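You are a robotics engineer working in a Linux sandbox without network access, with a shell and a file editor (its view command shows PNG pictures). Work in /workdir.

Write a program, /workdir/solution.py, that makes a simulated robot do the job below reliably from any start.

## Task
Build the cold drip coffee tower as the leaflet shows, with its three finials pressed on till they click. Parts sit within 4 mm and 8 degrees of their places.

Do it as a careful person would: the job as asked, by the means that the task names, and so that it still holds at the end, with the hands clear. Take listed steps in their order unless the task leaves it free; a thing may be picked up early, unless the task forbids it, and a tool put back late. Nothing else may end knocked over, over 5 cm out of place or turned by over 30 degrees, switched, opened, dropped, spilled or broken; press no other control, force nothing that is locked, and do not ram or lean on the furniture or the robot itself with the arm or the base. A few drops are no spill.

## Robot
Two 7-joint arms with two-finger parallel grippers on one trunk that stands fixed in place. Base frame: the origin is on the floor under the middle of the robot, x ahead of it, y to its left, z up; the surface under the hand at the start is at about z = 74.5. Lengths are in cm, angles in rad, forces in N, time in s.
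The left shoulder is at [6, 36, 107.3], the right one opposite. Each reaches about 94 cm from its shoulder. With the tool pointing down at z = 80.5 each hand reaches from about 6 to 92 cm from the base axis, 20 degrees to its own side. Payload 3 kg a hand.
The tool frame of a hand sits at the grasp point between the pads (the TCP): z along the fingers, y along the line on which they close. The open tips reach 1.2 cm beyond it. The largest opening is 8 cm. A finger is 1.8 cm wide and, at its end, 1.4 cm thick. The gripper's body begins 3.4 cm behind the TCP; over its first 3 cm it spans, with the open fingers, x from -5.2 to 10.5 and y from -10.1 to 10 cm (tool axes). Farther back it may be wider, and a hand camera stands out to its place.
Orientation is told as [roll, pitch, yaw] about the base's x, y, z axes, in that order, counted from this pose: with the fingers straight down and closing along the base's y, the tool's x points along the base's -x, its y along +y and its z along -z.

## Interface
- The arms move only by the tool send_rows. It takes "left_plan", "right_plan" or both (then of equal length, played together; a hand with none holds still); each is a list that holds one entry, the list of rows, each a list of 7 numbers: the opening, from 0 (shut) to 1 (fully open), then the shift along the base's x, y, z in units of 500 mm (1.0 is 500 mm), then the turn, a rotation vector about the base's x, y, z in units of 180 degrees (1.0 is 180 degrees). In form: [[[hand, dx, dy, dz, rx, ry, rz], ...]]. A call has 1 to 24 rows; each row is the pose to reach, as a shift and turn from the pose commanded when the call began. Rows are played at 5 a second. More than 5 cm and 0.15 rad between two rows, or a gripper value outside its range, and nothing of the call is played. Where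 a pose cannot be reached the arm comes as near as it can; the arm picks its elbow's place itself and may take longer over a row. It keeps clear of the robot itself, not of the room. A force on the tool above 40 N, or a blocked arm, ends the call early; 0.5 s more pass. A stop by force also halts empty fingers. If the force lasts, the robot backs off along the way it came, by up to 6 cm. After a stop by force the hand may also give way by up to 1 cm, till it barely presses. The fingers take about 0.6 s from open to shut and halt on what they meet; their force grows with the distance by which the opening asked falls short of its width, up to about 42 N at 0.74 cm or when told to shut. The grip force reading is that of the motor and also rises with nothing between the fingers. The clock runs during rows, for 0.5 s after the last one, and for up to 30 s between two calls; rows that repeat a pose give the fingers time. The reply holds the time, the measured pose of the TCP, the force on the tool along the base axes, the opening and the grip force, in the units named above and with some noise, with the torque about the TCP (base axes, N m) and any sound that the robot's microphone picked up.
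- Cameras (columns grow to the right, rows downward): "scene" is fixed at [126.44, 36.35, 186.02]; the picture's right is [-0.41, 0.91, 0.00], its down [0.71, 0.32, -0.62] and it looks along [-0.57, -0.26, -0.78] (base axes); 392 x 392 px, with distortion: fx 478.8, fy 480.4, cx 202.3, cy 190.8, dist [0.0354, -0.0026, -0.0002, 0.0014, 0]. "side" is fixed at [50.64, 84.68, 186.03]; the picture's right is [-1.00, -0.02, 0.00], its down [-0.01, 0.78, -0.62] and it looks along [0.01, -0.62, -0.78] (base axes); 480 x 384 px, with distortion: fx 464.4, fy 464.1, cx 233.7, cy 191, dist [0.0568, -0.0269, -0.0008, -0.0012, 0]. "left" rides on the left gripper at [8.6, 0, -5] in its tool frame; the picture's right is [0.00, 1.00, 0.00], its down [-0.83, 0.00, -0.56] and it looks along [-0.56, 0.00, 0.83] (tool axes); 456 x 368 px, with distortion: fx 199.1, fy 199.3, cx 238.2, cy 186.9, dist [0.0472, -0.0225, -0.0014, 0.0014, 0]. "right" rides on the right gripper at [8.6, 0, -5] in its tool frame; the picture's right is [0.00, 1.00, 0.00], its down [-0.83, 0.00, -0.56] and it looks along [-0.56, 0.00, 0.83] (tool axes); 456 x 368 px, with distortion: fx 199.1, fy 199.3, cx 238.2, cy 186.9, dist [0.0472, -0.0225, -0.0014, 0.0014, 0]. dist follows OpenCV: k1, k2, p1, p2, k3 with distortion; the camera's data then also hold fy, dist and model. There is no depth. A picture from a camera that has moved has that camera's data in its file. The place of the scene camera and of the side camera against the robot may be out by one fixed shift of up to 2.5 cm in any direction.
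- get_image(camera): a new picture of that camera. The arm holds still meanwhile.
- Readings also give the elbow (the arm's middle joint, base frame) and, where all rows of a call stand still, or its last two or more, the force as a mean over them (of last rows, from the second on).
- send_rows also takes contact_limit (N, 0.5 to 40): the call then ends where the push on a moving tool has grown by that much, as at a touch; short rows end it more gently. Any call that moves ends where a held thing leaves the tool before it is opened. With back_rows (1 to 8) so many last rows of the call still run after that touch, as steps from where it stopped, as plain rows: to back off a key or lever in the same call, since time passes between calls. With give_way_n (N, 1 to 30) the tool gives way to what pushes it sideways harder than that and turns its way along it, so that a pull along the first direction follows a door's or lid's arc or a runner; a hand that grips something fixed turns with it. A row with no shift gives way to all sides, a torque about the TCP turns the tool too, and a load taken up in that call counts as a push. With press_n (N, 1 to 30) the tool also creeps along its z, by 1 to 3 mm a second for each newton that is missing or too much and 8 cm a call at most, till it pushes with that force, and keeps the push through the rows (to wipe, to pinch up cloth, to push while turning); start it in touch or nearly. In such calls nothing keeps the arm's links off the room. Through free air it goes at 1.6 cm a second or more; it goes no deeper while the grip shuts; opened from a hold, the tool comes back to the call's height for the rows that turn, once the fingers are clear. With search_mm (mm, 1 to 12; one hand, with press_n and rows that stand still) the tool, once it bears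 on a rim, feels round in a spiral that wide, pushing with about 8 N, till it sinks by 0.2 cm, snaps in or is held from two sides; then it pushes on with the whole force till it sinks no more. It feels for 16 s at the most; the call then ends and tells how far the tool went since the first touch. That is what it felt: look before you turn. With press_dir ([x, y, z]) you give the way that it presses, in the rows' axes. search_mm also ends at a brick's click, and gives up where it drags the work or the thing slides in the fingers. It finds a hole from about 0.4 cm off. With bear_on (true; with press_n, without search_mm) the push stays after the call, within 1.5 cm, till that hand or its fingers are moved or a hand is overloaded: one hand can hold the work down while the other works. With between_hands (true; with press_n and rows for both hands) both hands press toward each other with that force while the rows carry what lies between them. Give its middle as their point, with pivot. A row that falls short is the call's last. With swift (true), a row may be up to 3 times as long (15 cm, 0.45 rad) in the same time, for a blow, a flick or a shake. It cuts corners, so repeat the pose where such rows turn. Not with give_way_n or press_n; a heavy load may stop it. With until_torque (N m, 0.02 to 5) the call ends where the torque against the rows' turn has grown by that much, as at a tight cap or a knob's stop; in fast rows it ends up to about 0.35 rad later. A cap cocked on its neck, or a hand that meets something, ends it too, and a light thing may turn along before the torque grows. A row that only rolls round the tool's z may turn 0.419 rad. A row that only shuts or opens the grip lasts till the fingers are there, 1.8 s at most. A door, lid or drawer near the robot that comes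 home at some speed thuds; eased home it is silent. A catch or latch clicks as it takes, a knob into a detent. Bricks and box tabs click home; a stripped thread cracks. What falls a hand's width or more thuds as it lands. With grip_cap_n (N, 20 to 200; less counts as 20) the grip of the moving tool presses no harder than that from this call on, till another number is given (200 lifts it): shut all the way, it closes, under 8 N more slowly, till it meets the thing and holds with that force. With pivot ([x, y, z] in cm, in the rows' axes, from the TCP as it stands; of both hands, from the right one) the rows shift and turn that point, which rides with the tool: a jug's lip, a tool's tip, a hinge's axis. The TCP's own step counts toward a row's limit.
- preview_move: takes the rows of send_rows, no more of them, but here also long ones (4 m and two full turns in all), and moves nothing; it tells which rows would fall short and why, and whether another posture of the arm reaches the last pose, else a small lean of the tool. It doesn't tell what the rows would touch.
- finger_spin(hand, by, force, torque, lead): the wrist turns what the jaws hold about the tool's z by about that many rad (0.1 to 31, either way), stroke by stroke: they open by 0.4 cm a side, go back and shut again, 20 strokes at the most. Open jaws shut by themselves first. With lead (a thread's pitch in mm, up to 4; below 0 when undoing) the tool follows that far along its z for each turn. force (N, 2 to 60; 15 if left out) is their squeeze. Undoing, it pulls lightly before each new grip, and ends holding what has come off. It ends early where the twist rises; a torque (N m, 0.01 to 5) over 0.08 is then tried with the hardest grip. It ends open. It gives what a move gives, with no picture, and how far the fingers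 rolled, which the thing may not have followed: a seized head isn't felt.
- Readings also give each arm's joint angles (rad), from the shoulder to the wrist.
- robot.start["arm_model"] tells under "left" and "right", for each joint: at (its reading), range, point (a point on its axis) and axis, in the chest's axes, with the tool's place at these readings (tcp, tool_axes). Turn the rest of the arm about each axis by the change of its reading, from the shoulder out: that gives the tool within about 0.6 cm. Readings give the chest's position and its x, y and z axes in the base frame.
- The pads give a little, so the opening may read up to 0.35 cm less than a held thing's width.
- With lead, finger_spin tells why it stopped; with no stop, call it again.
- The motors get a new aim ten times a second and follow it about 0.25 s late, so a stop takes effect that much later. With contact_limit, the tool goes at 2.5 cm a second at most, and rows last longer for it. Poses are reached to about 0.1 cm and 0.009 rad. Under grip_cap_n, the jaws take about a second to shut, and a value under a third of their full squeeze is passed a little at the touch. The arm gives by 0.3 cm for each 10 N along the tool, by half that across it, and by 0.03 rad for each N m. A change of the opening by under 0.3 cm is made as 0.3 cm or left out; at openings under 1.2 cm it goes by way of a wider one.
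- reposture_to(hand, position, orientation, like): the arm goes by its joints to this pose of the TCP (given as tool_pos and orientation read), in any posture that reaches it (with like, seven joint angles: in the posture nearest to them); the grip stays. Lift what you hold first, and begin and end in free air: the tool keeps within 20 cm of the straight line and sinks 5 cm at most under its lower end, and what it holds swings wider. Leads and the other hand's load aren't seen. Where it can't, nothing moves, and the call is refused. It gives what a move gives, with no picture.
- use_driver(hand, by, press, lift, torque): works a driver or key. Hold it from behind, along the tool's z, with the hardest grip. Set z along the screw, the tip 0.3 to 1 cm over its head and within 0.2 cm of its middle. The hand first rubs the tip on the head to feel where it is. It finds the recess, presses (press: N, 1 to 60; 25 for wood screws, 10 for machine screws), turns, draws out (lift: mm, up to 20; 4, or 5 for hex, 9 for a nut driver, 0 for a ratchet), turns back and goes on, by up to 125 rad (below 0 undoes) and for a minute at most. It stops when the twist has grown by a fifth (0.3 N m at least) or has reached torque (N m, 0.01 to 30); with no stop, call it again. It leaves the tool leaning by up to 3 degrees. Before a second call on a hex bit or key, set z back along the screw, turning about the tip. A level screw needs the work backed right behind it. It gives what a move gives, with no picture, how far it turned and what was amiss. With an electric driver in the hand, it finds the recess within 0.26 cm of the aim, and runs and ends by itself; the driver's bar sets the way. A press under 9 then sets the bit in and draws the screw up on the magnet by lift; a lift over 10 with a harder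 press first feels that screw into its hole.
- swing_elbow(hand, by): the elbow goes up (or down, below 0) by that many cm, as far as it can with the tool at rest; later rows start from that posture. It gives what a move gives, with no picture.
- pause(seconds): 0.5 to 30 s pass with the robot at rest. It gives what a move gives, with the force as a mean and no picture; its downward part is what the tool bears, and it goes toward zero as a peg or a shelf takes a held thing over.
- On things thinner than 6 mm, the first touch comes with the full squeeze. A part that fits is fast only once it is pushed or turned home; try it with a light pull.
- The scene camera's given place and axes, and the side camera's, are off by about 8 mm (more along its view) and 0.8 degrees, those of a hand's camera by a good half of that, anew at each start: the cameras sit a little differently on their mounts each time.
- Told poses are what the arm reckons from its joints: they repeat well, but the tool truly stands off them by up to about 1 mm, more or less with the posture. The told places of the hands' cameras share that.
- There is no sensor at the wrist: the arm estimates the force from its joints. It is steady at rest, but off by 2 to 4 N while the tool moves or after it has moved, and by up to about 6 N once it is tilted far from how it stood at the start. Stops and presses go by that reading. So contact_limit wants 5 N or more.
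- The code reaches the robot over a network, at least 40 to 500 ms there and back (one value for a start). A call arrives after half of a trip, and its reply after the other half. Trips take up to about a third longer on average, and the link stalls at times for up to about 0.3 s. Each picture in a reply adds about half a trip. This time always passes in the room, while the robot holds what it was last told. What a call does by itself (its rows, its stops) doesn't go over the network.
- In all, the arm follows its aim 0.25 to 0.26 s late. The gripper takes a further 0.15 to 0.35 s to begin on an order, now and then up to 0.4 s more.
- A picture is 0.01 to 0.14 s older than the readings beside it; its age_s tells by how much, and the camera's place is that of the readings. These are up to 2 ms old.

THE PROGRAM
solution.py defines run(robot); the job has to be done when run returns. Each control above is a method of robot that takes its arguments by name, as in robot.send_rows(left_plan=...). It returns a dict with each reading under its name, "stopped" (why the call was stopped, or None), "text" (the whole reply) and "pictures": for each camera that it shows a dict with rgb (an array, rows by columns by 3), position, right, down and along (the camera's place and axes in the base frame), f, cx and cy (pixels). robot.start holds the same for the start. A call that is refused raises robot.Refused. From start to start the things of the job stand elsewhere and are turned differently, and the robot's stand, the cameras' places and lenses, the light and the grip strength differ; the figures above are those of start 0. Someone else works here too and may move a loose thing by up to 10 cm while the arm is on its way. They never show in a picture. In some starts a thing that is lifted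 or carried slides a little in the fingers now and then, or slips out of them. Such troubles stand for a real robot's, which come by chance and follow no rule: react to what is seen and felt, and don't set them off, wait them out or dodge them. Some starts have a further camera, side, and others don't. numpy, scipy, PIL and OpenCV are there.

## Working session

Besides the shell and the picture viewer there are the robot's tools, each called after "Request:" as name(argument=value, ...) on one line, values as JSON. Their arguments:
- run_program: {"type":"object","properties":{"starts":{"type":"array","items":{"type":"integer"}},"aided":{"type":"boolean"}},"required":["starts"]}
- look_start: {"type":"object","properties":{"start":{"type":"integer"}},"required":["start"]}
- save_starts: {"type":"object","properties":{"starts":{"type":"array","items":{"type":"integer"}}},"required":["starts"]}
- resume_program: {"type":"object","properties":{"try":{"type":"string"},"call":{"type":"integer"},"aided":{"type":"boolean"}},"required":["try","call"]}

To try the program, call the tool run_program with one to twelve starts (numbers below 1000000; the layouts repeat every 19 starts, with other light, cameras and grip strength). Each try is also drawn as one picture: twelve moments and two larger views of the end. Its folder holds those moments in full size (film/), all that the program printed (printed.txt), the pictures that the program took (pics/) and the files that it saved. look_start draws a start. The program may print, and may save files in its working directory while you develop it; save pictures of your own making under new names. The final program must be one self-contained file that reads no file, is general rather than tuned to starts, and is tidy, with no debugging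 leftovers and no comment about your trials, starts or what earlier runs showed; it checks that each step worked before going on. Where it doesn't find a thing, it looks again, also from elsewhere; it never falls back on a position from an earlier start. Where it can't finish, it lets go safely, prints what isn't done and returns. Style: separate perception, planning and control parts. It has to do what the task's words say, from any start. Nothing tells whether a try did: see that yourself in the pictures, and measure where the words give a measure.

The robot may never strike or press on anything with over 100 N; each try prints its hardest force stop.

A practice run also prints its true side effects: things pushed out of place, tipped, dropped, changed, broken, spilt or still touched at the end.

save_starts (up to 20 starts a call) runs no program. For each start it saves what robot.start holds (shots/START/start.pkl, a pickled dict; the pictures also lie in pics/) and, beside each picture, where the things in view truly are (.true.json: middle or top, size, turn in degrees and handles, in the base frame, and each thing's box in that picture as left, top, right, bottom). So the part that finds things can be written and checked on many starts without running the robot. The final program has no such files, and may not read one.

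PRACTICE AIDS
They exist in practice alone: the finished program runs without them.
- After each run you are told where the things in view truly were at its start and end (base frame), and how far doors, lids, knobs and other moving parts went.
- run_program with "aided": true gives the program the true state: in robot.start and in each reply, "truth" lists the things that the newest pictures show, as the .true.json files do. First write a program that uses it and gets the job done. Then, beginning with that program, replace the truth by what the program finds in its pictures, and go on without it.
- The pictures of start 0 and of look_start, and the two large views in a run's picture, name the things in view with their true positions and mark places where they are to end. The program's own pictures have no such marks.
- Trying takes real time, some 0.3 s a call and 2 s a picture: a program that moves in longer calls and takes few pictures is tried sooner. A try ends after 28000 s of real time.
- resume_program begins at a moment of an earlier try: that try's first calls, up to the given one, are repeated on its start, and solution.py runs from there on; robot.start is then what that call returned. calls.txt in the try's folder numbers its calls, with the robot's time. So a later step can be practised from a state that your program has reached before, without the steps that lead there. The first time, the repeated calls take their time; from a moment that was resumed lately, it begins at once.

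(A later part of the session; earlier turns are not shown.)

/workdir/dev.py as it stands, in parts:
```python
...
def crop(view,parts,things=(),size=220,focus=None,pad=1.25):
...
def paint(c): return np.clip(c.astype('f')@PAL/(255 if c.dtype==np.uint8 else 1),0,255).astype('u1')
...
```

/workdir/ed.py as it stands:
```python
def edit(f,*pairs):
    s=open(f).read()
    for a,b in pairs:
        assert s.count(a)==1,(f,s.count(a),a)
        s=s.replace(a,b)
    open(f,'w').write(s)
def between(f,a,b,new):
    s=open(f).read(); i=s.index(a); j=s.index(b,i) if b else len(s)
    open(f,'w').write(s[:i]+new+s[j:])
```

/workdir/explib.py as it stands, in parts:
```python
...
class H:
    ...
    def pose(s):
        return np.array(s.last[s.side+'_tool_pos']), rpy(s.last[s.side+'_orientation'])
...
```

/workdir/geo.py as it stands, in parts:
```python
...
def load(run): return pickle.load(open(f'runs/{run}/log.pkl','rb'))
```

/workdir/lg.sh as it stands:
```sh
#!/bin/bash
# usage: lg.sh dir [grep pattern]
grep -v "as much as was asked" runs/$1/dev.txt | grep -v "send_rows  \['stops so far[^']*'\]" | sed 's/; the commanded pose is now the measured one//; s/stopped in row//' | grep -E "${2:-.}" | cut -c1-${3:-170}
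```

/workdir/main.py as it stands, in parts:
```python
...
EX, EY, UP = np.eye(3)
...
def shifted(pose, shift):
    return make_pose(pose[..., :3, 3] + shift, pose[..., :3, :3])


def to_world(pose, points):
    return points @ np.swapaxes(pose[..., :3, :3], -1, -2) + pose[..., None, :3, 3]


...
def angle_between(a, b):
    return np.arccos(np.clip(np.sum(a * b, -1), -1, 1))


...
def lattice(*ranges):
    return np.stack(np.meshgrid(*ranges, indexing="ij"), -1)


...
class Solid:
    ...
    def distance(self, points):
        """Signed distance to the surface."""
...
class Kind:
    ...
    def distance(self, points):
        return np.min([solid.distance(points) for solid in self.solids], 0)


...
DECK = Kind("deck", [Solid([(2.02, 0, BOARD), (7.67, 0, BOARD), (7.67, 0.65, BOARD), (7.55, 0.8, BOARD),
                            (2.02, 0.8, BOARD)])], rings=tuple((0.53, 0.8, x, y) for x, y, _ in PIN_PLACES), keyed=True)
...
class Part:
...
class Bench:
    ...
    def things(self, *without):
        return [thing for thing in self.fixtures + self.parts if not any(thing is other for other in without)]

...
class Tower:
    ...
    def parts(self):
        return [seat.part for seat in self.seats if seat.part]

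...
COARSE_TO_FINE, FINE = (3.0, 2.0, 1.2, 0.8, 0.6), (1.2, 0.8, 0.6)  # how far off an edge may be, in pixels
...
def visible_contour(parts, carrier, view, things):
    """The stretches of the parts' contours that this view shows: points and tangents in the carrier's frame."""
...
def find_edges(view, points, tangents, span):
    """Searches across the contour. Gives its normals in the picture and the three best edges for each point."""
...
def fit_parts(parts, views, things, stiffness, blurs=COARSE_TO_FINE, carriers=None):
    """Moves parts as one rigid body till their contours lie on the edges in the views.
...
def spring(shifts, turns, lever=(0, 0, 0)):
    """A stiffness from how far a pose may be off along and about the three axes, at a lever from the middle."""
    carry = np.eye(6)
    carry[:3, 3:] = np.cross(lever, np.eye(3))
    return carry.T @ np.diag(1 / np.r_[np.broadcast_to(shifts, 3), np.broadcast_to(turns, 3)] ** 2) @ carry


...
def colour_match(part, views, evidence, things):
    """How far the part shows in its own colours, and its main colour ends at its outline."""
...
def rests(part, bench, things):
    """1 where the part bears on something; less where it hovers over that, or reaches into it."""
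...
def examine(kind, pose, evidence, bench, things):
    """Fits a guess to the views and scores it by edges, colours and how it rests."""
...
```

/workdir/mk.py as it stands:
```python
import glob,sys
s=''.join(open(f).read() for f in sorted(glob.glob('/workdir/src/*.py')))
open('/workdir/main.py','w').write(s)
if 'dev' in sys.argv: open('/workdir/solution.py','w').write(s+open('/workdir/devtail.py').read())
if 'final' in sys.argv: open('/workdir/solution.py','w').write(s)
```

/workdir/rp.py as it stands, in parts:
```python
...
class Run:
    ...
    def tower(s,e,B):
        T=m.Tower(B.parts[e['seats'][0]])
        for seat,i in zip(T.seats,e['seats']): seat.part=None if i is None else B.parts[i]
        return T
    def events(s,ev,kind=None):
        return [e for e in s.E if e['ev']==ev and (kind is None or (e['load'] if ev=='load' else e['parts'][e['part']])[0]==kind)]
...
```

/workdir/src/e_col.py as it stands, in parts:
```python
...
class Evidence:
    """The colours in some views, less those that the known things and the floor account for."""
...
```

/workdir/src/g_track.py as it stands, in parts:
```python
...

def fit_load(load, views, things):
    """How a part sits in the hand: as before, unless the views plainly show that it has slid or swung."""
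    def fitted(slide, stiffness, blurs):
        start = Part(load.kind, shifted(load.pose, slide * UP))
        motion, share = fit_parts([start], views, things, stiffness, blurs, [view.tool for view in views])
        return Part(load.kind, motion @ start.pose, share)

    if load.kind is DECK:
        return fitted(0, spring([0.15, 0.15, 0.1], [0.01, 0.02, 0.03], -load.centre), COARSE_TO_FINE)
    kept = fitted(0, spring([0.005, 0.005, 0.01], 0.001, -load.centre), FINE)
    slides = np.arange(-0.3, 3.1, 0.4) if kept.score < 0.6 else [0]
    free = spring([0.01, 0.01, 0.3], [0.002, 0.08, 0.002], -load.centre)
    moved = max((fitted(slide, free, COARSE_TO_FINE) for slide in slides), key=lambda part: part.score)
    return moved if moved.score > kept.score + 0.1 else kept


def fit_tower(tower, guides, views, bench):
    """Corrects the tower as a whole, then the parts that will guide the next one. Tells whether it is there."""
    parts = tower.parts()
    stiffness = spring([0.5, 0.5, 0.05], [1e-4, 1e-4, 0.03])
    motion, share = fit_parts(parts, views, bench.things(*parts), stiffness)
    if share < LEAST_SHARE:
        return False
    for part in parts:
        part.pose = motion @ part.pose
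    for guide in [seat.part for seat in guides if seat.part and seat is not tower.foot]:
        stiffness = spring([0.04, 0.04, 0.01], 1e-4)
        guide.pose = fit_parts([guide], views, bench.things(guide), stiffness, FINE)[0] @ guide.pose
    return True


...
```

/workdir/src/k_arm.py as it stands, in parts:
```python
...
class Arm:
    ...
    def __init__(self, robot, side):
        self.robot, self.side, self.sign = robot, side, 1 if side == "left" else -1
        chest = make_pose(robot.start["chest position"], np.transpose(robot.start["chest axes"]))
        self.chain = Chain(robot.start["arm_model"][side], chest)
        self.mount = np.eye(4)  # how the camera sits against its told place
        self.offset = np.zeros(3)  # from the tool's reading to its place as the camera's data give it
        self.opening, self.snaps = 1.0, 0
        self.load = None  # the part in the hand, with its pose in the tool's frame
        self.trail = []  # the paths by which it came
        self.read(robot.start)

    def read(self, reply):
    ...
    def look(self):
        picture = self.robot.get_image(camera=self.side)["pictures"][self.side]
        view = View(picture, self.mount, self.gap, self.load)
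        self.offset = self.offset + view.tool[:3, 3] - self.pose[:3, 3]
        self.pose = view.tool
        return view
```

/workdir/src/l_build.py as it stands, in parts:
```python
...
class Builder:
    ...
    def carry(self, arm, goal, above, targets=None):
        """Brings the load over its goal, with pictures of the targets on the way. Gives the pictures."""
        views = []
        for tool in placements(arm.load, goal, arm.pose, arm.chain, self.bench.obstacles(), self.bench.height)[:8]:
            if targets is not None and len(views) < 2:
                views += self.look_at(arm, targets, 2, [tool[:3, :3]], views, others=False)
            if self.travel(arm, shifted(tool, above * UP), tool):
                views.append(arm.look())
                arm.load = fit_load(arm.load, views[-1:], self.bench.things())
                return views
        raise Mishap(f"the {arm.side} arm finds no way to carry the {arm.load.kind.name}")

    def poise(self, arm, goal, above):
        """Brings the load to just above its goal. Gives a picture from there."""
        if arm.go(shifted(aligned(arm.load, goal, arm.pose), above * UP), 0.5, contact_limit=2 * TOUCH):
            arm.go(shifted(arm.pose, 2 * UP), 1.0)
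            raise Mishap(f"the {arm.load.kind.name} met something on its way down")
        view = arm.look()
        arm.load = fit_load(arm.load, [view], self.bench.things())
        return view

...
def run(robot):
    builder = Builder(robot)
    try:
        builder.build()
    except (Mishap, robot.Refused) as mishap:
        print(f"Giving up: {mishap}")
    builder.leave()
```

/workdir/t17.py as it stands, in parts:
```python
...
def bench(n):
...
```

```bash
cd /workdir && cat > /tmp/e2.py <<'EOF'
from ed import edit, between
between('src/g_track.py','def fit_load(','def fit_tower(','''def is_pinched(load, gap):
    """Whether a part in the tool's frame is as wide between the pads as they are apart."""
    pads = lattice([-0.7, 0, 0.7], [-gap / 2, gap / 2], np.linspace(-0.6, 1.1, 6)).reshape(-1, 3)
    return abs(load.distance(pads).min()) < 0.3


def load_share(load, views, things):
    """How much of a held part's contour lies on edges. Its rings count extra, as only they show a slide."""
    likeness, on_ring = [np.zeros(1)], [np.ones(1, bool)]
    for view in views:
        points, tangents = visible_contour([load], view.tool, view, things)
        if len(points):
            _, offsets, strengths = find_edges(view, to_world(view.tool, points), tangents @ view.tool[:3, :3].T, 2)
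            likeness.append((strengths * np.exp(-0.5 * (offsets / FINE[-1]) ** 2)).max(1))
            on_ring.append(np.abs(tangents @ load.axis) < 0.1)
    likeness, on_ring = np.concatenate(likeness), np.concatenate(on_ring)
    return float(likeness.mean() + likeness[on_ring].mean()) / 2


def fit_load(load, views, things):
    """How a part sits in the hand: as before, unless the newest views plainly show that it has slid or swung."""
    gap = views[-1].gap
    views = [view for view in views[-3:] if abs(view.gap - gap) < 0.3]

    def fitted(slide, shifts, turns, blurs=COARSE_TO_FINE):
        start = Part(load.kind, shifted(load.pose, slide))
        stiffness = spring(shifts, turns, -start.centre)
        part = Part(load.kind, fit_parts([start], views, things, stiffness, blurs, [v.tool for v in views])[0] @ start.pose)
        return replace(part, score=load_share(part, views, things))

    if load.kind is DECK:
        views = views[-1:]
        return fitted(0, [0.15, 0.15, 0.1], [0.01, 0.02, 0.03])
    kept = replace(load, score=fitted(0, [0.03, 0.03, 0.05], 0.003, FINE).score * is_pinched(load, gap))
    if kept.score > 0.65:
        return kept
    down = -views[-1].tool[2, :3]
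    slides = [length * way for way in [UP] + [down] * int(down[2] < 0.9) for length in np.arange(-0.4, 3.3, 0.4)]
    moved = [fitted(slide, [0.03, 0.02, 0.3], [0.003, 0.08, 0.003]) for slide in slides
             if is_pinched(Part(load.kind, shifted(load.pose, slide)), gap)]
    best = max([kept] + [part for part in moved if is_pinched(part, gap)], key=lambda part: part.score)
    return best if best.score > kept.score + 0.22 / len(views) else kept


''')
edit('src/k_arm.py',
("        self.trail = []  # the paths by which it came\n","        self.trail = []  # the paths by which it came\n        self.load_views = []  # the newest pictures since the part was taken\n"),
("        self.pose = view.tool\n","        self.pose = view.tool\n        self.load_views = self.load_views[-2:] + [view] if self.load else []\n"))
edit('src/l_build.py',
("arm.load = fit_load(arm.load, views[-1:], self.bench.things())","arm.load = fit_load(arm.load, arm.load_views, self.bench.things())"),
("arm.load = fit_load(arm.load, [view], self.bench.things())","arm.load = fit_load(arm.load, arm.load_views, self.bench.things())"))
EOF
python /tmp/e2.py && python mk.py && cat > t31.py <<'EOF'
from t30 import *
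for k,e in enumerate(E):
    if k%2!=int(sys.argv[1]) or e['load'][0]=='DECK': continue
    R=run(e['run']); th=R.bench(R.events('load')[e['e']]).things(); L0=L=part(e['load']); V=[R.view(n) for n in e['views']]
    t=time.time()
    for j in range(max(0,len(V)-2),len(V)): L=m.fit_load(L,V[:j+1],th)
    d=L.centre-L0.centre; tr=e['true'][-1]-L0.centre
    if np.abs(d).max()>.02 or np.abs(tr).max()>.3: print(k,e['run'],L.kind.name,len(V),'true',tr,'fit',d,'rot %.1f'%np.degrees(m.angle_between(L.axis,L0.axis)),'%.2f'%L.score,'%.1fs'%(time.time()-t),flush=True)
EOF
export OMP_NUM_THREADS=1; python t31.py 0 > o1.txt & python t31.py 1 > o2.txt; wait; sort -n o1.txt o2.txt
```

```text
0 011_start3 carafe 4 true [-0.02  0.03 -0.46] fit [ 0.09  0.05 -0.48] rot 1.2 0.73 0.7s
9 011_start3 long post 4 true [-0.13  0.08  1.31] fit [-0.06  0.02  1.41] rot 0.0 0.59 0.4s
11 011_start8 finial 2 true [0. 0. 0.] fit [-0.14  0.    0.11] rot 9.8 0.75 0.1s
42 012_start1 short post 4 true [-0.82 -0.12 -0.11] fit [0. 0. 0.] rot 0.0 0.41 0.5s
48 012_start14 short post 4 true [-0.11 -0.09  2.  ] fit [-0.09  0.    2.15] rot 0.0 0.60 0.6s
54 012_start14 long post 4 true [-0.02 -0.02  0.1 ] fit [-0.03  0.02  0.14] rot 0.0 0.72 0.4s
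57 012_start14 finial 4 true [ 0.06 -0.03  0.17] fit [-0.13  0.03  0.31] rot 4.6 0.84 0.1s
58 012_start14 finial 4 true [ 0.    0.05 -0.05] fit [-0.11  0.02  0.05] rot 5.6 0.77 0.2s
61 012_start14 lid 4 true [-0.03  0.01  0.37] fit [-0.05  0.02  0.41] rot 0.0 0.64 0.4s
79 012_start3 carafe 4 true [-0.01  0.01 -0.47] fit [ 0.09  0.06 -0.52] rot 1.3 0.74 0.5s
88 012_start3 long post 4 true [-0.09  0.07  2.25] fit [-0.09  0.01  2.34] rot 0.0 0.55 0.4s
92 012_start3 finial 4 true [0. 0. 0.] fit [-0.18  0.03  0.15] rot 6.6 0.70 0.2s
98 012_start5 short post 4 true [-0.2   0.17 -0.01] fit [-0.08  0.   -0.11] rot 0.0 0.73 0.3s
108 012_start5 finial 4 true [-0.02  0.02  0.07] fit [-0.07  0.01 -0.02] rot 2.0 0.54 0.6s
110 012_start5 finial 4 true [0. 0. 0.] fit [-0.07  0.02  0.01] rot 2.2 0.53 0.6s
123 012_start6 finial 4 true [-0.05  0.02 -0.02] fit [-0.19  0.02  0.11] rot 6.9 0.82 0.2s
124 012_start6 finial 4 true [ 0.11  0.19 -0.02] fit [-0.13  0.    0.14] rot 4.9 0.74 0.1s
144 012_start8 finial 4 true [0. 0. 0.] fit [-0.08  0.   -0.02] rot 2.8 0.64 0.7s
```

```bash
cd /workdir && cat src/e_col.py | cut -c1-170 | grep -v "^ *\[\?-\?[0-9]" ; cat > t32.py <<'EOF'
from rp import *
R=Run('012_start1')
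e=R.events('seat','SHORT_POST')[1]; B=R.bench(e); T=R.tower(e,B); p=B.parts[e['part']]; seat=T.seats[e['seat']]; V=[R.view(e['first']+i) for i in range(2)]
goal=T.goal(seat); th=B.things(p); print(p.centre,p.axis,m.Part(p.kind,goal).centre)
ims=[]
for st in (m.shifted(p.pose,(goal[2,3]-p.pose[2,3])*m.UP),goal):
    s=m.Part(p.kind,st); mo,sh=m.fit_parts([s],V,th,m.spring([.2,.2,.1],.03)); q=m.Part(p.kind,mo@st); print(q.centre,q.axis,sh)
    ims+=[crop(v,[q],th,300) for v in V]
e=[e for e in R.events('inspect','SHORT_POST') if e['views'][0]>75][0]; B=R.bench(e); p=B.parts[e['part']]; V=R.views(e); th=B.things(p); ev=m.Evidence(V,B,th)
for st in (p.pose,goal):
    q=m.examine(p.kind,st,ev,B,th); print(q.centre,q.axis,q.score,m.colour_match(q,V,ev,th),m.rests(q,B,th))
ims+=[crop(v,[q],th,300) for v in V]+[cv2.resize(paint(ev.images[v]),(300,300)) for v in V]
cv2.imwrite('v/a.png',np.vstack([np.hstack(ims[:4]),np.hstack(ims[4:])]))
EOF
OMP_NUM_THREADS=1 python t32.py
```

```text
# ---- Colours -------------------------------------------------------------------------

# Each material is a few bell curves over brightness, red against green and green against
# blue (all logarithmic): material, weight, three means, three spreads, three correlations.
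TONES = np.array([
    (TABLE, 0.10, 4.46, 0.368, 0.355, 0.212, 0.071, 0.075, -0.69, -0.61, 0.91),
    (TABLE, 0.31, 4.67, 0.363, 0.392, 0.134, 0.042, 0.064, -0.57, -0.27, 0.75),
    (TABLE, 0.68, 4.80, 0.329, 0.344, 0.099, 0.040, 0.049, -0.49, -0.28, 0.80),
    (TABLE, 2.91, 5.00, 0.291, 0.353, 0.096, 0.044, 0.057, -0.83, -0.53, 0.80),
    (MAT, 0.14, 4.87, 0.216, 0.342, 0.190, 0.055, 0.056, -0.75, -0.73, 0.76),
    (MAT, 1.86, 5.16, 0.149, 0.307, 0.093, 0.025, 0.031, -0.85, -0.81, 0.80),
    (BOARD, 0.16, 4.33, 0.501, 0.428, 0.163, 0.044, 0.060, -0.43, -0.16, 0.74),
    (BOARD, 0.35, 4.51, 0.438, 0.353, 0.131, 0.059, 0.065, -0.52, -0.41, 0.91),
    (BOARD, 0.49, 4.81, 0.308, 0.232, 0.159, 0.070, 0.053, -0.87, -0.76, 0.93),
    (DARK, 0.70, 3.32, 0.712, 0.661, 0.186, 0.072, 0.132, -0.70, 0.48, -0.30),
    (DARK, 0.30, 3.98, 0.507, 0.615, 0.360, 0.115, 0.264, -0.90, -0.60, 0.65),
    (LIGHT, 0.49, 4.28, 0.478, 0.722, 0.207, 0.039, 0.084, -0.80, -0.84, 0.80),
    (LIGHT, 0.21, 4.74, 0.365, 0.551, 0.235, 0.084, 0.110, -0.95, -0.91, 0.94),
    (BRASS, 0.15, 3.88, 0.573, 1.366, 0.182, 0.080, 0.146, -0.81, 0.01, -0.08),
    (BRASS, 0.15, 4.26, 0.436, 0.863, 0.320, 0.095, 0.261, -0.87, -0.58, 0.47),
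    (BRASS, 0.27, 4.65, 0.316, 0.813, 0.268, 0.085, 0.224, -0.92, -0.67, 0.74),
    (BRASS, 0.13, 5.24, 0.111, 0.459, 0.171, 0.067, 0.236, -0.88, -0.81, 0.76),
    (GLASS, 0.08, 4.84, 0.154, 0.399, 0.259, 0.062, 0.126, -0.72, 0.60, -0.37),
    (GLASS, 0.50, 4.89, 0.089, 0.239, 0.100, 0.032, 0.038, -0.23, 0.15, 0.66),
    (GLASS, 0.43, 5.04, 0.061, 0.181, 0.155, 0.025, 0.059, -0.70, -0.88, 0.78),
    (WHITE, 0.17, 5.24, 0.095, 0.184, 0.180, 0.041, 0.072, -0.88, -0.84, 0.91),
    (WHITE, 0.83, 5.46, 0.040, 0.101, 0.057, 0.024, 0.030, -0.24, -0.13, 0.33),
])
TONE_COVARIANCES = np.array([np.outer(t[5:8], t[5:8]) * [[1, t[8], t[9]], [t[8], 1, t[10]], [t[9], t[10], 1]] for t in TONES])
CAST_SPREAD = np.diag([0.12, 0.03, 0.04]) ** 2  # how exposure and white balance vary between pictures


def tone_shares(tones, slack):
    """How far each bell curve, widened by the slack, accounts for each pixel's tone."""
    covariances = TONE_COVARIANCES + slack
    precisions = np.linalg.inv(covariances)
    means = TONES[:, 2:5] - TONES[:, 2:5].mean(0)
    tones = (tones - TONES[:, 2:5].mean(0)).astype(np.float32)
    pulls = np.einsum("kij,kj->ki", precisions, means)
    levels = np.log(TONES[:, 1]) - 0.5 * np.linalg.slogdet(covariances)[1] - 0.5 * (pulls * means).sum(1)
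    terms = np.c_[(tones[:, :, None] * tones[:, None]).reshape(-1, 9), tones]
    exponents = terms @ np.c_[-0.5 * precisions.reshape(-1, 9), pulls].T.astype(np.float32) + levels.astype(np.float32)
    densities = np.exp(np.maximum(exponents, -30))
    return densities / (densities.sum(1, keepdims=True) + 0.3), precisions


def colour_image(view, table_z):
    """For each pixel, the likelihood (0 to 255) of each material."""
    if view.colours is None:
        red, green, blue = np.moveaxis(np.log(cv2.GaussianBlur(view.rgb.astype(np.float32), (0, 0), 0.6) + 10), -1, 0)
        tones = np.dstack([(red + green + blue) / 3, red - green, green - blue])
        pixels = lattice(np.arange(4, view.size[0], 6), np.arange(4, view.size[1], 6)).reshape(-1, 2)
        rays = view.rays(pixels)
        hits = view.eye + rays * (table_z - view.eye[2]) / np.minimum(rays[:, 2:], -0.01)
        chosen = view.shows(pixels) & (hits[:, 0] > 22) & (hits[:, 0] < 105) & (np.abs(hits[:, 1]) < 65)
        few, cast = tones[pixels[chosen, 1], pixels[chosen, 0]], np.zeros(3)
        trusted = np.isin(TONES[:, 0], (TABLE, MAT, BOARD))
        for slack in (1, 0.5, 0.25, 0.1, 0.05, 0, 0, 0):
            shares, precisions = tone_shares(few - cast, slack * CAST_SPREAD)
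            shares = shares * np.where(trusted, 0.02, 0.002)
            cast = np.linalg.solve(np.einsum("k,kij->ij", shares.sum(0), precisions) + np.linalg.inv(CAST_SPREAD),
                                   np.einsum("kij,kj->i", precisions, shares.T @ few - shares.sum(0)[:, None] * TONES[:, 2:5]))
        shares, _ = tone_shares(tones.reshape(-1, 3) - cast, 0.02 * CAST_SPREAD)
        materials = shares @ (255 * (TONES[:, :1] == np.arange(SHADE))).astype(np.float32)
        view.colours = materials.astype(np.uint8).reshape(*tones.shape[:2], SHADE)
    return view.colours


class Evidence:
    """The colours in some views, less those that the known things and the floor account for."""

    def __init__(self, views, bench, known=()):
        self.views, self.images = views, {}
        for view in views:
            colours = colour_image(view, bench.height)
            old = np.zeros(colours.shape, bool)
            for thing in [*known, *load_of(view)]:
                for points, materials in thing.patches():
                    old[..., materials] |= self.silhouette(view, points)[..., None]
            if known:
                table = np.concatenate([np.linspace(a, b, 12) for a, b in zip(bench.outline, np.roll(bench.outline, -1, 0))])
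                old[~self.silhouette(view, np.c_[table, np.full(len(table), bench.height)], -2), BOARD:] = True
            self.images[view] = np.dstack([colours * ~old, 255 - (colours * old).sum(2, dtype=np.uint8)])

    @staticmethod
    def silhouette(view, points, grow=2):
        """The pixels within the convex hull of some points."""
        local = to_local(view.pose, points)
        local[:, 2] = np.maximum(local[:, 2], 0.05)
        hull = cv2.convexHull((local[:, :2] / local[:, 2:]).astype(np.float32))[:, 0]
        _, hull = cv2.intersectConvexConvex(hull, np.float32([[-1.4, -1.2], [1.4, -1.2], [1.4, 1.2], [-1.4, 1.2]])) if len(hull) > 2 else (0, None)
        mask = np.zeros(view.rgb.shape[:2], np.uint8)
        if hull is not None:
            rim = np.concatenate([np.linspace(a, b, 6) for a, b in zip(hull[:, 0], np.roll(hull[:, 0], -1, 0))])
            pixels = view.project(to_world(view.pose, np.c_[rim, np.ones(len(rim))])).round().astype(np.int32)
            cv2.fillPoly(mask, [pixels], 1)
            cv2.polylines(mask, [pixels], True, int(grow > 0), 2 * abs(grow))
        return mask > 0

    def at(self, points):
        """The likelihood (0 to 1) of each material at points in space, as a mean over the views."""
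        points = points.astype(np.float32)
        total = np.zeros(points.shape[:-1] + (SHADE + 1,), np.float32)
        for view, image in self.images.items():
            pixels = view.project(points)
            shows = view.shows(pixels)
            nearness = np.minimum(30 / np.linalg.norm(points[shows] - view.eye.astype(np.float32), axis=-1), 1.3) ** 2
            total[shows] += sample(image, pixels[shows]) * nearness[:, None]
        return total[..., :SHADE] / (total[..., SHADE:] + 60)


[61.05  2.44 83.21] [-0. -0.  1.] [60.99  2.46 83.1 ]
[61.01  2.48 83.26] [0.02 0.   1.  ] 0.20257585546532958
[60.97  2.38 83.07] [ 0.01 -0.01  1.  ] 0.18606375809400696
[61.04  2.46 83.06] [0.03 0.   1.  ] 0.13895060913161644 0.09637147245181191 0.9999971422173736
[61.08  2.44 83.02] [0.01 0.01 1.  ] 0.12874440483048863 0.09221951676944692 0.9999542787446012Traceback (most recent call last):
  File "/workdir/t32.py", line 12, in <module>
    ims+=[crop(v,[q],th,300) for v in V]+[cv2.resize(paint(ev.images[v]),(300,300)) for v in V]
                                                     ~~~~~^^^^^^^^^^^^^^
  File "/workdir/dev.py", line 33, in paint
    def paint(c): return np.clip(c.astype('f')@PAL/(255 if c.dtype==np.uint8 else 1),0,255).astype('u1')
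                                 ~~~~~~~~~~~~~^~~~
ValueError: matmul: Input operand 1 has a mismatch in its core dimension 0, with gufunc signature (n?,k),(k,m?)->(n?,m?) (size 8 is different from 9)
```

View /workdir/v/a.png

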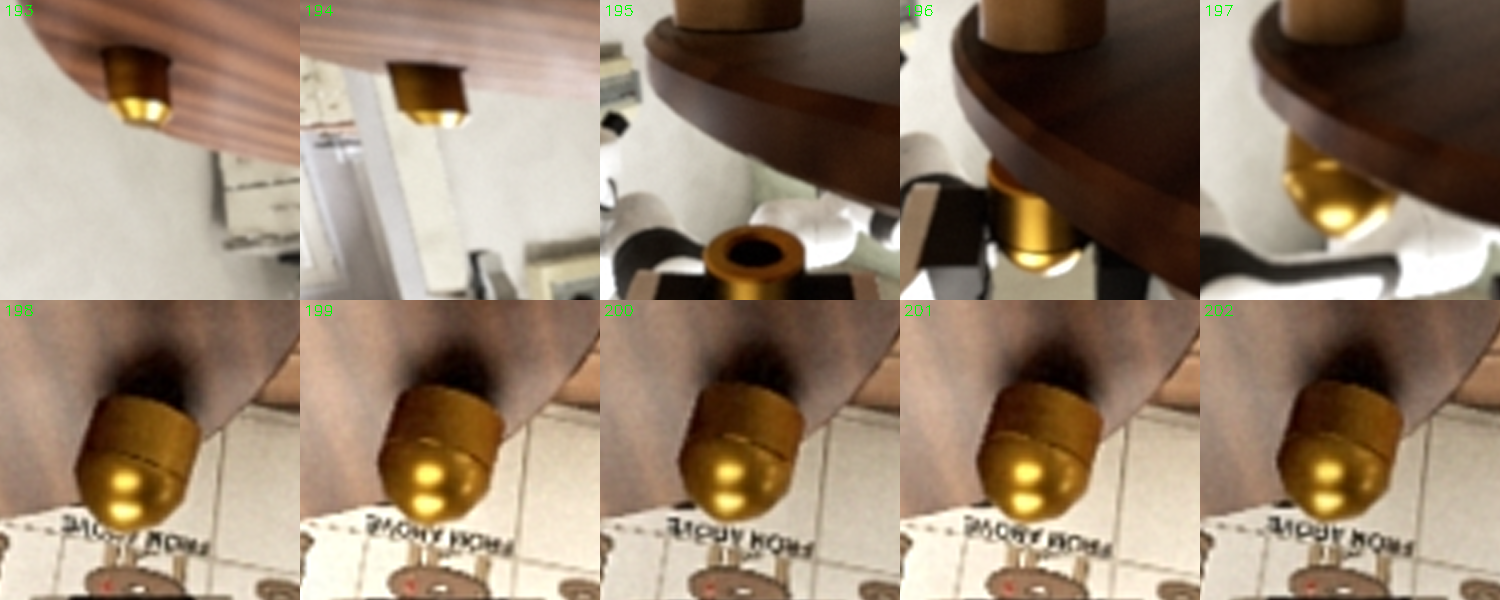

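```bash
cd /workdir && sed -i 's/paint(ev.images\[v\])/paint(ev.images[v][...,:8])/' t32.py && OMP_NUM_THREADS=1 python t32.py >/dev/null; python - <<'EOF'
import pickle
L=pickle.load(open('/workdir/runs/012_start1/log.pkl','rb')); V=[l for l in L if l['ev']=='view']
for n in (74,75,76,77,78,107,112,116,120,125,130): print(n,[(t['centre'],t['tilt']) for t in V[n]['truth'] if t['name']=='short tower post'])
EOF
./lg.sh 012_start1 "MISHAP|SEATED|PICK|PUTBY|search" | tail -22
```

```text
74 [([69.5, 31.6, 81.8], 0), ([60.7, 2.4, 86.7], 5), ([52.8, 9.5, 83.0], 0)]
75 [([69.5, 31.6, 81.8], 0), ([58.3, 3.1, 83.4], 26), ([52.8, 9.5, 83.0], 0)]
76 [([69.5, 31.6, 81.8], 0), ([58.3, 3.1, 83.4], 26), ([52.8, 9.5, 83.0], 0)]
77 [([69.5, 31.6, 81.8], 0), ([58.3, 3.1, 83.4], 26), ([52.8, 9.5, 83.0], 0)]
78 [([69.5, 31.6, 81.8], 0), ([58.3, 3.1, 83.4], 26), ([52.8, 9.5, 83.0], 0)]
107 [([61.2, 2.4, 87.1], 4), ([58.3, 3.1, 83.4], 26), ([52.8, 9.5, 83.0], 0)]
112 [([62.1, 2.1, 85.0], 22), ([58.3, 3.1, 83.5], 26), ([52.8, 9.5, 83.0], 0)]
116 [([62.1, 2.1, 85.0], 23), ([58.3, 3.1, 83.5], 26), ([52.8, 9.5, 83.0], 0)]
120 [([41.8, 56.3, 75.5], 90), ([58.3, 3.1, 83.5], 26), ([52.8, 9.5, 83.0], 0)]
125 [([60.7, 2.4, 87.0], 1), ([57.5, 8.6, 77.7], 90), ([52.8, 9.5, 83.0], 0)]
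130 [([60.9, 2.4, 83.0], 0), ([57.4, 8.9, 77.7], 90), ([52.8, 9.5, 83.0], 0)]
306s c233 p66 PICK short post left c1.9 seat lean 0 slant 0
357s c274 p77 MISHAP the short post does not sit in its place
371s c282 p79 MISHAP the short post is not where it was
382s c294 p83 search_near short post ['[69.62 31.6  81.95] err[ 0.12 -0.    0.15] t0.4/0 s0.56', '[52.95  9.64 83.11] err[0.15 0.14 0.11] t0.0/0 s0.61']
449s c351 p101 search_table {'short post': 2}
469s c364 p104 PICK short post left c1.8 seat lean 0 slant 0
538s c414 p117 MISHAP the short post does not go in
554s c424 p119 PUTBY short post [45.04 56.01 80.93] [-0.  0.  1.]
573s c436 p122 PICK short post left c5.9 seat lean 30 slant 60
629s c466 p129 SEATED short post [61.28  2.37 83.02] err[ 0.38 -0.03  0.02] t0.0/0 s0.37 cpu 75
698s c525 p147 search_table {'short post': 2}
776s c585 p165 search_table {'short post': 2}
855s c647 p183 search_table {'short post': 2}
932s c707 p201 search_table {'short post': 2}
1008s c767 p219 search_table {'short post': 2}
1084s c828 p237 search_table {'short post': 2}
1160s c887 p255 search_table {'short post': 2}
1241s c949 p273 search_table {'short post': 2}
1319s c1010 p291 search_table {'short post': 2}
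1395s c1069 p309 search_table {'short post': 2}
1475s c1131 p327 search_table {'short post': 2}
1551s c1191 p345 search_table {'short post': 2}
```

View /workdir/v/a.png

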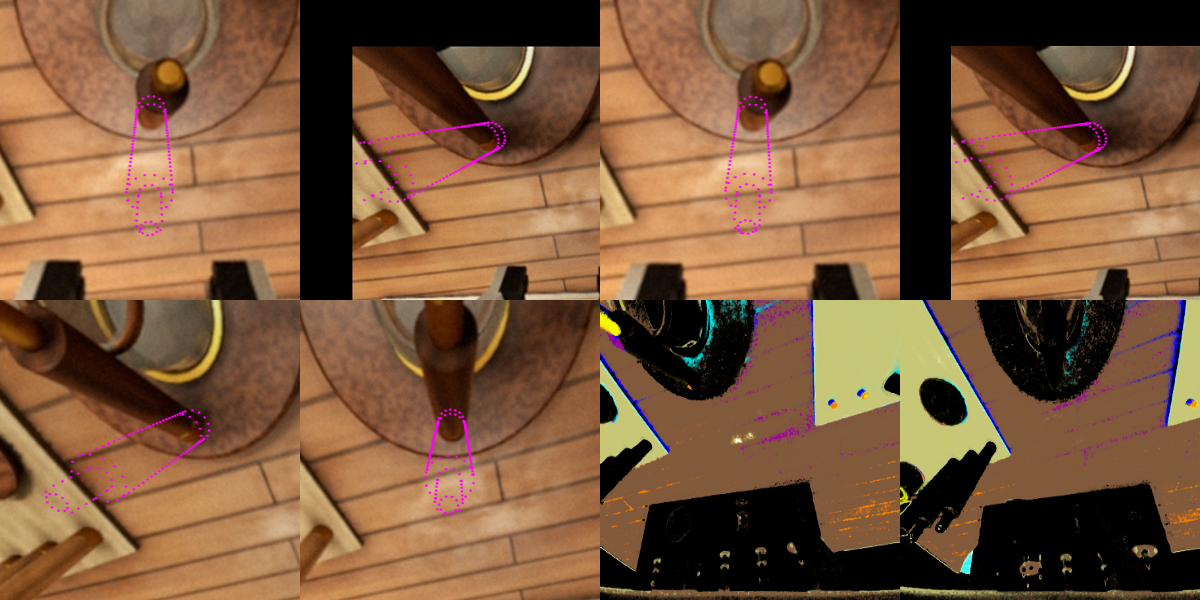

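```bash
cd /workdir && for d in runs/01[012]_*; do echo "$d: seated $(grep -c SEATED $d/dev.txt) search $(grep -c 'since the first touch' $d/dev.txt) gone $(grep -c GONE $d/dev.txt) noway $(grep -c NOWAY $d/dev.txt) repost $(grep -c REPOSTURE $d/dev.txt) retrace $(grep -c RETRACE $d/dev.txt) putby $(grep -c PUTBY $d/dev.txt) $(grep END $d/dev.txt)"; done; grep -h "first touch" runs/01[012]_*/dev.txt | wc -l; grep -hE "moved ([1-9]|[0-9][0-9])" runs/01[012]_*/dev.txt | cut -c1-130; for s in 6 14 16; do ./lg.sh 012_start$s "PICK|MISHAP|NOWAY|short by|search_" 150 | awk '{ $1="";$2="";$3=""; print}' | cut -c1-110 | tr '\n' ';' | sed 's/ PICK//g; s/  */ /g'; echo; done
```

```text
runs/010_start12: seated 16 search 1 gone 0 noway 6 repost 2 retrace 0 putby 1 931s c829 p230 END cpu 86
runs/010_start4: seated 16 search 0 gone 0 noway 3 repost 2 retrace 0 putby 0 1200s c891 p260 END cpu 106
runs/011_start3: seated 11 search 0 gone 0 noway 0 repost 0 retrace 0 putby 0 908s c678 p205 END cpu 133
runs/011_start5: seated 0 search 0 gone 0 noway 2 repost 0 retrace 0 putby 0 213s c141 p35 END cpu 42
runs/011_start8: seated 12 search 0 gone 0 noway 68 repost 0 retrace 0 putby 1 724s c817 p162 END cpu 98
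runs/011_start9: seated 12 search 0 gone 0 noway 1 repost 0 retrace 0 putby 2 1173s c719 p212 END cpu 122
runs/012_start1: seated 3 search 6 gone 0 noway 0 repost 0 retrace 0 putby 2 1558s c1193 p345 END cpu 139
runs/012_start14: seated 16 search 3 gone 0 noway 0 repost 1 retrace 0 putby 2 1025s c749 p215 END cpu 125
runs/012_start16: seated 16 search 1 gone 0 noway 0 repost 1 retrace 0 putby 0 923s c690 p195 END cpu 110
runs/012_start3: seated 13 search 0 gone 0 noway 0 repost 3 retrace 0 putby 3 2023s c1505 p436 END cpu 196
runs/012_start5: seated 14 search 1 gone 0 noway 10 repost 0 retrace 0 putby 3 1238s c863 p210 END cpu 145
runs/012_start6: seated 16 search 1 gone 0 noway 5 repost 1 retrace 1 putby 1 1326s c769 p217 END cpu 124
runs/012_start8: seated 16 search 0 gone 0 noway 2 repost 1 retrace 0 putby 3 1214s c844 p240 END cpu 154
runs/012_start9: seated 6 search 0 gone 0 noway 11 repost 1 retrace 0 putby 1 818s c477 p122 END cpu 93
13
108s c69 p21 inspect base 3 [62.54  9.89 76.35] err[-0.06 -0.11  0.05] t0.0/0 s0.60 dyaw-0.4 moved 6.1
724s c545 p162 inspect finial 3 [ 35.39 -18.32  76.64] err[ 0.09 -0.02  0.14] t0.0/0 s0.79 moved 7.2
982s c588 p170 inspect finial 3 [ 35.3  -26.56  76.65] err[ 8.1  -7.56  1.15] t0.0/0 s0.71 moved 7.2
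564s c432 p121 inspect short post 2 [41.83 56.77 75.79] err[0.03 0.47 0.29] t86.7/90 s0.43 moved 6.1
718s c522 p153 inspect finial 3 [ 36.7  -17.77  76.52] err[-5.7   0.23  0.02] t0.0/0 s0.73 moved 6.3
 carafe left c2.3 seat lean 0 slant 0; short post left c1.9 seat lean 0 slant 0; short post left c1.9 seat lean 0 slant 0; short post left c1.8 seat lean 0 slant 0; deck right c3.6 seat lean 0 slant 0; grounds glass left c4.7 seat lean 30 slant 60; filter stone left c2.9 seat lean 0 slant 0; long post left c2.4 seat lean 0 slant 0; long post right c2.5 seat lean 0 slant 0; long post right c2.8 seat lean 0 slant 0; deck left c3.1 seat lean 0 slant 0; MISHAP the deck slipped out of the left hand; search_near deck ['[56.75 11.7 87.62] err[ 0.05 -0. 0.02] t0.0/0 s0.64 dyaw0.7', '[49.61 43.83 77.15] err[-; deck left c3.1 seat lean 0 slant 0; NOWAY left [41.67 5.04 80.2 ] [52.35 -6.14 81.84] [ 0. 0. -1.] [ 0.1 0.41 0.53 2.45 -0.54 0.39 1.72]; finial left c8.4 seat lean 30 slant 60; finial left c3.8 seat lean 0 slant 0; finial left c4.0 seat lean 0 slant 0; flask right c10.8 rest lean 15 slant 105; flask right c5.6 seat lean 30 slant 60; NOWAY right [53.72 -4.67 81.26] [ 67.29 -10.36 80.96] [ 0. 0. -1.] [-1.75 -0.71 2.34 2.08 0.81 0.7 -1.52]; NOWAY right [53.72 -4.67 81.26] [59.61 -4.99 82.84] [ 0. 0. -1.] [-1.75 -0.71 2.34 2.08 0.81 0.7 -1.52]; NOWAY right [ 53.1 -17.17 82.92] [60.55 -5.96 81.35] [ 0. 0. -1.] [-1.89 -0.49 2.33 2.33 0.68 0.56 -2.29]; lid right c3.2 seat lean 0 slant 0; NOWAY right [ 53.6 7.31 115.58] [ 33. -57. 111.99] [ 0. 0. -1.] [-1.83 -0.33 2.45 1.49 0.21 1.39 -3.47];
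 finial right c10.3 rest lean 22 slant 22; carafe left c2.1 seat lean 0 slant 0; short post left c2.0 seat lean 0 slant 0; short post left c1.9 seat lean 0 slant 0; short post left c2.0 seat lean 0 slant 0; deck right c3.9 seat lean 0 slant 0; grounds glass left c1.8 seat lean 0 slant 0; filter stone left c3.5 seat lean 0 slant 0; long post right c1.9 seat lean 0 slant 0; long post right c2.2 seat lean 0 slant 0; long post right c2.2 seat lean 0 slant 0; deck left c3.3 seat lean 0 slant 0; finial right c4.3 seat lean 15 slant 15; finial right c4.3 seat lean 0 slant 0; finial right c3.5 seat lean 0 slant 0; flask right c11.6 rest lean 21 slant 105; flask right c5.1 seat lean 30 slant 60; lid right c3.1 seat lean 0 slant 0;
 carafe left c2.5 seat lean 0 slant 0; short post left c1.9 seat lean 0 slant 0; short post left c1.9 seat lean 0 slant 0; short post left c1.9 seat lean 0 slant 0; deck right c3.5 seat lean 0 slant 0; grounds glass left c3.3 seat lean 1 slant 45; filter stone left c3.0 seat lean 0 slant 0; long post right c2.2 seat lean 0 slant 0; long post right c2.6 seat lean 0 slant 0; long post right c2.8 seat lean 0 slant 0; deck left c2.9 seat lean 0 slant 0; finial right c3.7 seat lean 0 slant 0; finial right c4.1 seat lean 0 slant 0; finial left c3.9 seat lean 0 slant 0; flask right c2.5 seat lean 0 slant 0; lid right c3.2 seat lean 0 slant 0;
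```

```bash
cd /workdir && for s in 012_start14 012_start16 012_start6 010_start12; do ./lg.sh $s . 200 | grep -B4 -A3 "first touch" | cut -c1-190; echo; done; ./lg.sh 012_start6 . 200 | grep -A40 "PICK flask right c10" | grep -E "PICK|gap|elbow|NOWAY|preview|RETR|REPOS" | cut -c1-200;  ./lg.sh 012_start6 . 200 | tail -5
```

```text
341s c250 p76   load [-0.36 -0.    0.65] [ 0.02 -1.89  0.  ] s0.68
341s c250 p76   tower True 0.48 ['[43.73  2.86 76.32] err[0.03 0.06 0.02] t0.0/0 s0.64 dyaw0.4']
342s c251 p76   over [43.53 -3.13 85.01] err[0.03 0.37 0.71] t0.7/1 s0.68 lean 5
344s c252 p76   left 1.95
353s c253 p76     send_rows  5 (left hand): it sank and bears again, or is held from two sides; the comm ['the left tool went since the first touch: [0.04, -0.33, -1.54]'] [43.47, -3.68, 88.
354s c254 p76   over [43.64 -3.54 83.68] err[ 0.14 -0.04 -0.62] t0.0/1 s0.68 lean 4
355s c255 p76   left 0.41
372s c256 p76     send_rows  ['the left tool went since the first touch: [-0.08, 0.05, -0.08]'] [43.4, -3.69, 88.41] [-0.8, 0.1, 4.6] 0.96
373s c257 p76   over [43.58 -3.52 83.34] err[ 0.08 -0.02 -0.96] t0.0/1 s0.68 lean 4
374s c258 p76   left 0.31
382s c264 p78 SEATED short post [43.6  -3.36 83.02] err[0.1  0.04 0.02] t0.0/0 s0.61 cpu 64
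--
853s c630 p183   load [-0.08  0.    0.05] [-0.01 -2.29 -0.  ] s0.74
853s c630 p183   tower True 0.61 ['[38.33  5.99 94.93] err[-0.07 -0.01 -0.07] t0.0/0 s0.64']
854s c631 p183   over [ 38.31   6.   103.57] err[ 0.01 -0.   -0.13] t0.0/5 s0.74 lean 7
856s c632 p183   left 0.69
874s c633 p183     send_rows  ['the right tool went since the first touch: [-0.12, 0.06, -0.03]'] [38.32, 6.11, 103.15] [1.0, -0.7, 9.0] 1.79
875s c634 p183   over [ 38.16   6.08 102.05] err[-0.14  0.08 -1.65] t0.0/5 s0.74 lean 7
876s c635 p183   left -0.12
882s c641 p185 SEATED finial [ 38.35   5.98 102.16] err[-0.05  0.08 -0.04] t0.0/0 s0.72 cpu 113

420s c323 p95   load [-0.    0.01 -0.  ] [-0.07 -0.01 -0.  ] s0.72
420s c323 p95   tower True 0.65 ['[57.26 10.83 89.84] err[-0.04 -0.17  0.04] t0.0/0 s0.71']
421s c324 p95   over [57.28 10.77 98.66] err[-0.02 -0.23  0.16] t0.0/0 s0.72 lean 1
425s c325 p95   left 3.14
444s c326 p95     send_rows  ['the left tool went since the first touch: [-0.01, -0.12, 0.01]'] [57.29, 10.84, 96.3] [1.6, 1.3, 7.6] 1.16
445s c327 p95   over [57.26 10.66 92.08] err[-0.04 -0.34 -6.42] t0.0/0 s0.72 lean 1
447s c328 p95   left 0.05
452s c334 p97 SEATED filter stone [57.23 10.71 92.  ] err[ 0.03 -0.19  0.  ] t0.0/0 s0.73 cpu 62

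368s c216 p66   load [-0.  0. -0.] [-0.01  0.   -0.  ] s0.64
368s c216 p66   tower True 0.50 ['[56.65 11.81 76.35] err[0.05 0.11 0.05] t0.0/0 s0.62 dyaw0.4']
370s c217 p66   over [62.89 11.53 85.26] err[ 0.09  0.13 -0.44] t0.0/2 s0.64 lean 3
373s c218 p66   left 0.92
391s c219 p66     send_rows  ['the left tool went since the first touch: [-0.04, -0.02, -0.2]'] [62.96, 11.35, 86.33] [3.4, -0.8, 7.7] 1.92
393s c220 p66   over [62.86 11.5  82.54] err[ 0.06  0.1  -3.16] t0.0/2 s0.64 lean 2
394s c221 p66   left -0.51
406s c231 p69   load [-0.21  0.   -0.42] [ 0.02 -1.17  0.  ] s0.63

184s c144 p43   tower ['[42.27 -4.29 76.29] err[-0.03  0.11 -0.01] t0.0/0 s0.56 dyaw0.2']
184s c144 p43   load [-0.2  -0.03  0.11] [ 0.24 -0.    0.  ] s0.50
187s c149 p45   over [ 42.41 -10.55  85.28] err[0.01 0.15 0.08] t0.0/0 s0.50 lean 1
189s c150 p45   left 1.27
207s c151 p45     send_rows  ['the right tool went since the first touch: [-0.06, -0.06, -0.03]'] [42.37, -10.7, 86.63] [1.8, 0.3, 5.7] 1.9
208s c152 p45   over [ 42.33 -10.63  83.06] err[-0.07  0.07 -2.14] t0.0/0 s0.50 lean 0
209s c153 p45   left -0.03
215s c159 p47 SEATED short post [ 42.41 -10.8   82.99] err[ 0.01  0.1  -0.01] t0.0/0 s0.00 cpu 32

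1140s c671 p192 PICK flask right c10.8 rest lean 15 slant 105
1150s c675 p193   gap 5.85 q [-0.14  1.16  0.56  1.09 -0.7   0.79  0.35]
1152s c676 p193   elbow [-0.14  1.16  0.56  1.09 -0.7   0.79  0.35] [-0.02  1.1   0.35  1.11 -0.45  0.73  0.26] [0.   0.03 0.01]
1170s c686 p195   elbow [-1.05  0.49  0.81  2.39 -0.09  0.24 -0.21] [-0.89  0.43  0.69  2.38  0.21  0.25 -0.43] [0.02 0.03 0.01]
1181s c691 p196   elbow [-0.84  0.63  0.95  2.11 -0.74  0.79 -2.56] [-0.46  0.43  0.55  2.14 -0.36  0.66 -2.81] [ 0.   -0.1   0.06]
1192s c700 p199 PICK flask right c5.6 seat lean 30 slant 60
1201s c704 p200   gap 5.96 q [-0.48  0.74  0.46  1.71 -0.35  1.31 -3.02]
1241s c726 p206   elbow [-0.67 -0.88  1.46  2.4  -0.18  0.29 -1.82] [-0.66 -0.81  1.45  2.39 -0.38  0.31 -1.68] [-0.01  0.04  0.02]
1249s c730 p207 NOWAY right [53.72 -4.67 81.26] [ 67.29 -10.36  80.96] [ 0.  0. -1.] [-1.75 -0.71  2.34  2.08  0.81  0.7  -1.52]
1249s c730 p207 NOWAY right [53.72 -4.67 81.26] [59.61 -4.99 82.84] [ 0.  0. -1.] [-1.75 -0.71  2.34  2.08  0.81  0.7  -1.52]
1253s c733 p208 NOWAY right [ 53.1  -17.17  82.92] [60.55 -5.96 81.35] [ 0.  0. -1.] [-1.89 -0.49  2.33  2.33  0.68  0.56 -2.29]
1273s c741 p210 PICK lid right c3.2 seat lean 0 slant 0
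1281s c745 p211   gap 1.66 q [-2.02 -0.65  2.46  2.02  0.64  0.69 -1.28]
1312s c765 p217 NOWAY right [ 53.6    7.31 115.58] [ 33.   -57.   111.99] [ 0.  0. -1.] [-1.83 -0.33  2.45  1.49  0.21  1.39 -3.47]
1320s c767 p217 RETRACE True
1300s c758 p215   left 0.11
1312s c765 p217 SEATED lid [ 56.74  11.67 109.36] err[-0.06 -0.03 -0.14] t0.0/0 s0.59 cpu 124
1312s c765 p217 NOWAY right [ 53.6    7.31 115.58] [ 33.   -57.   111.99] [ 0.  0. -1.] [-1.83 -0.33  2.45  1.49  0.21  1.39 -3.47]
1320s c767 p217 RETRACE True
1326s c769 p217 END cpu 124
```

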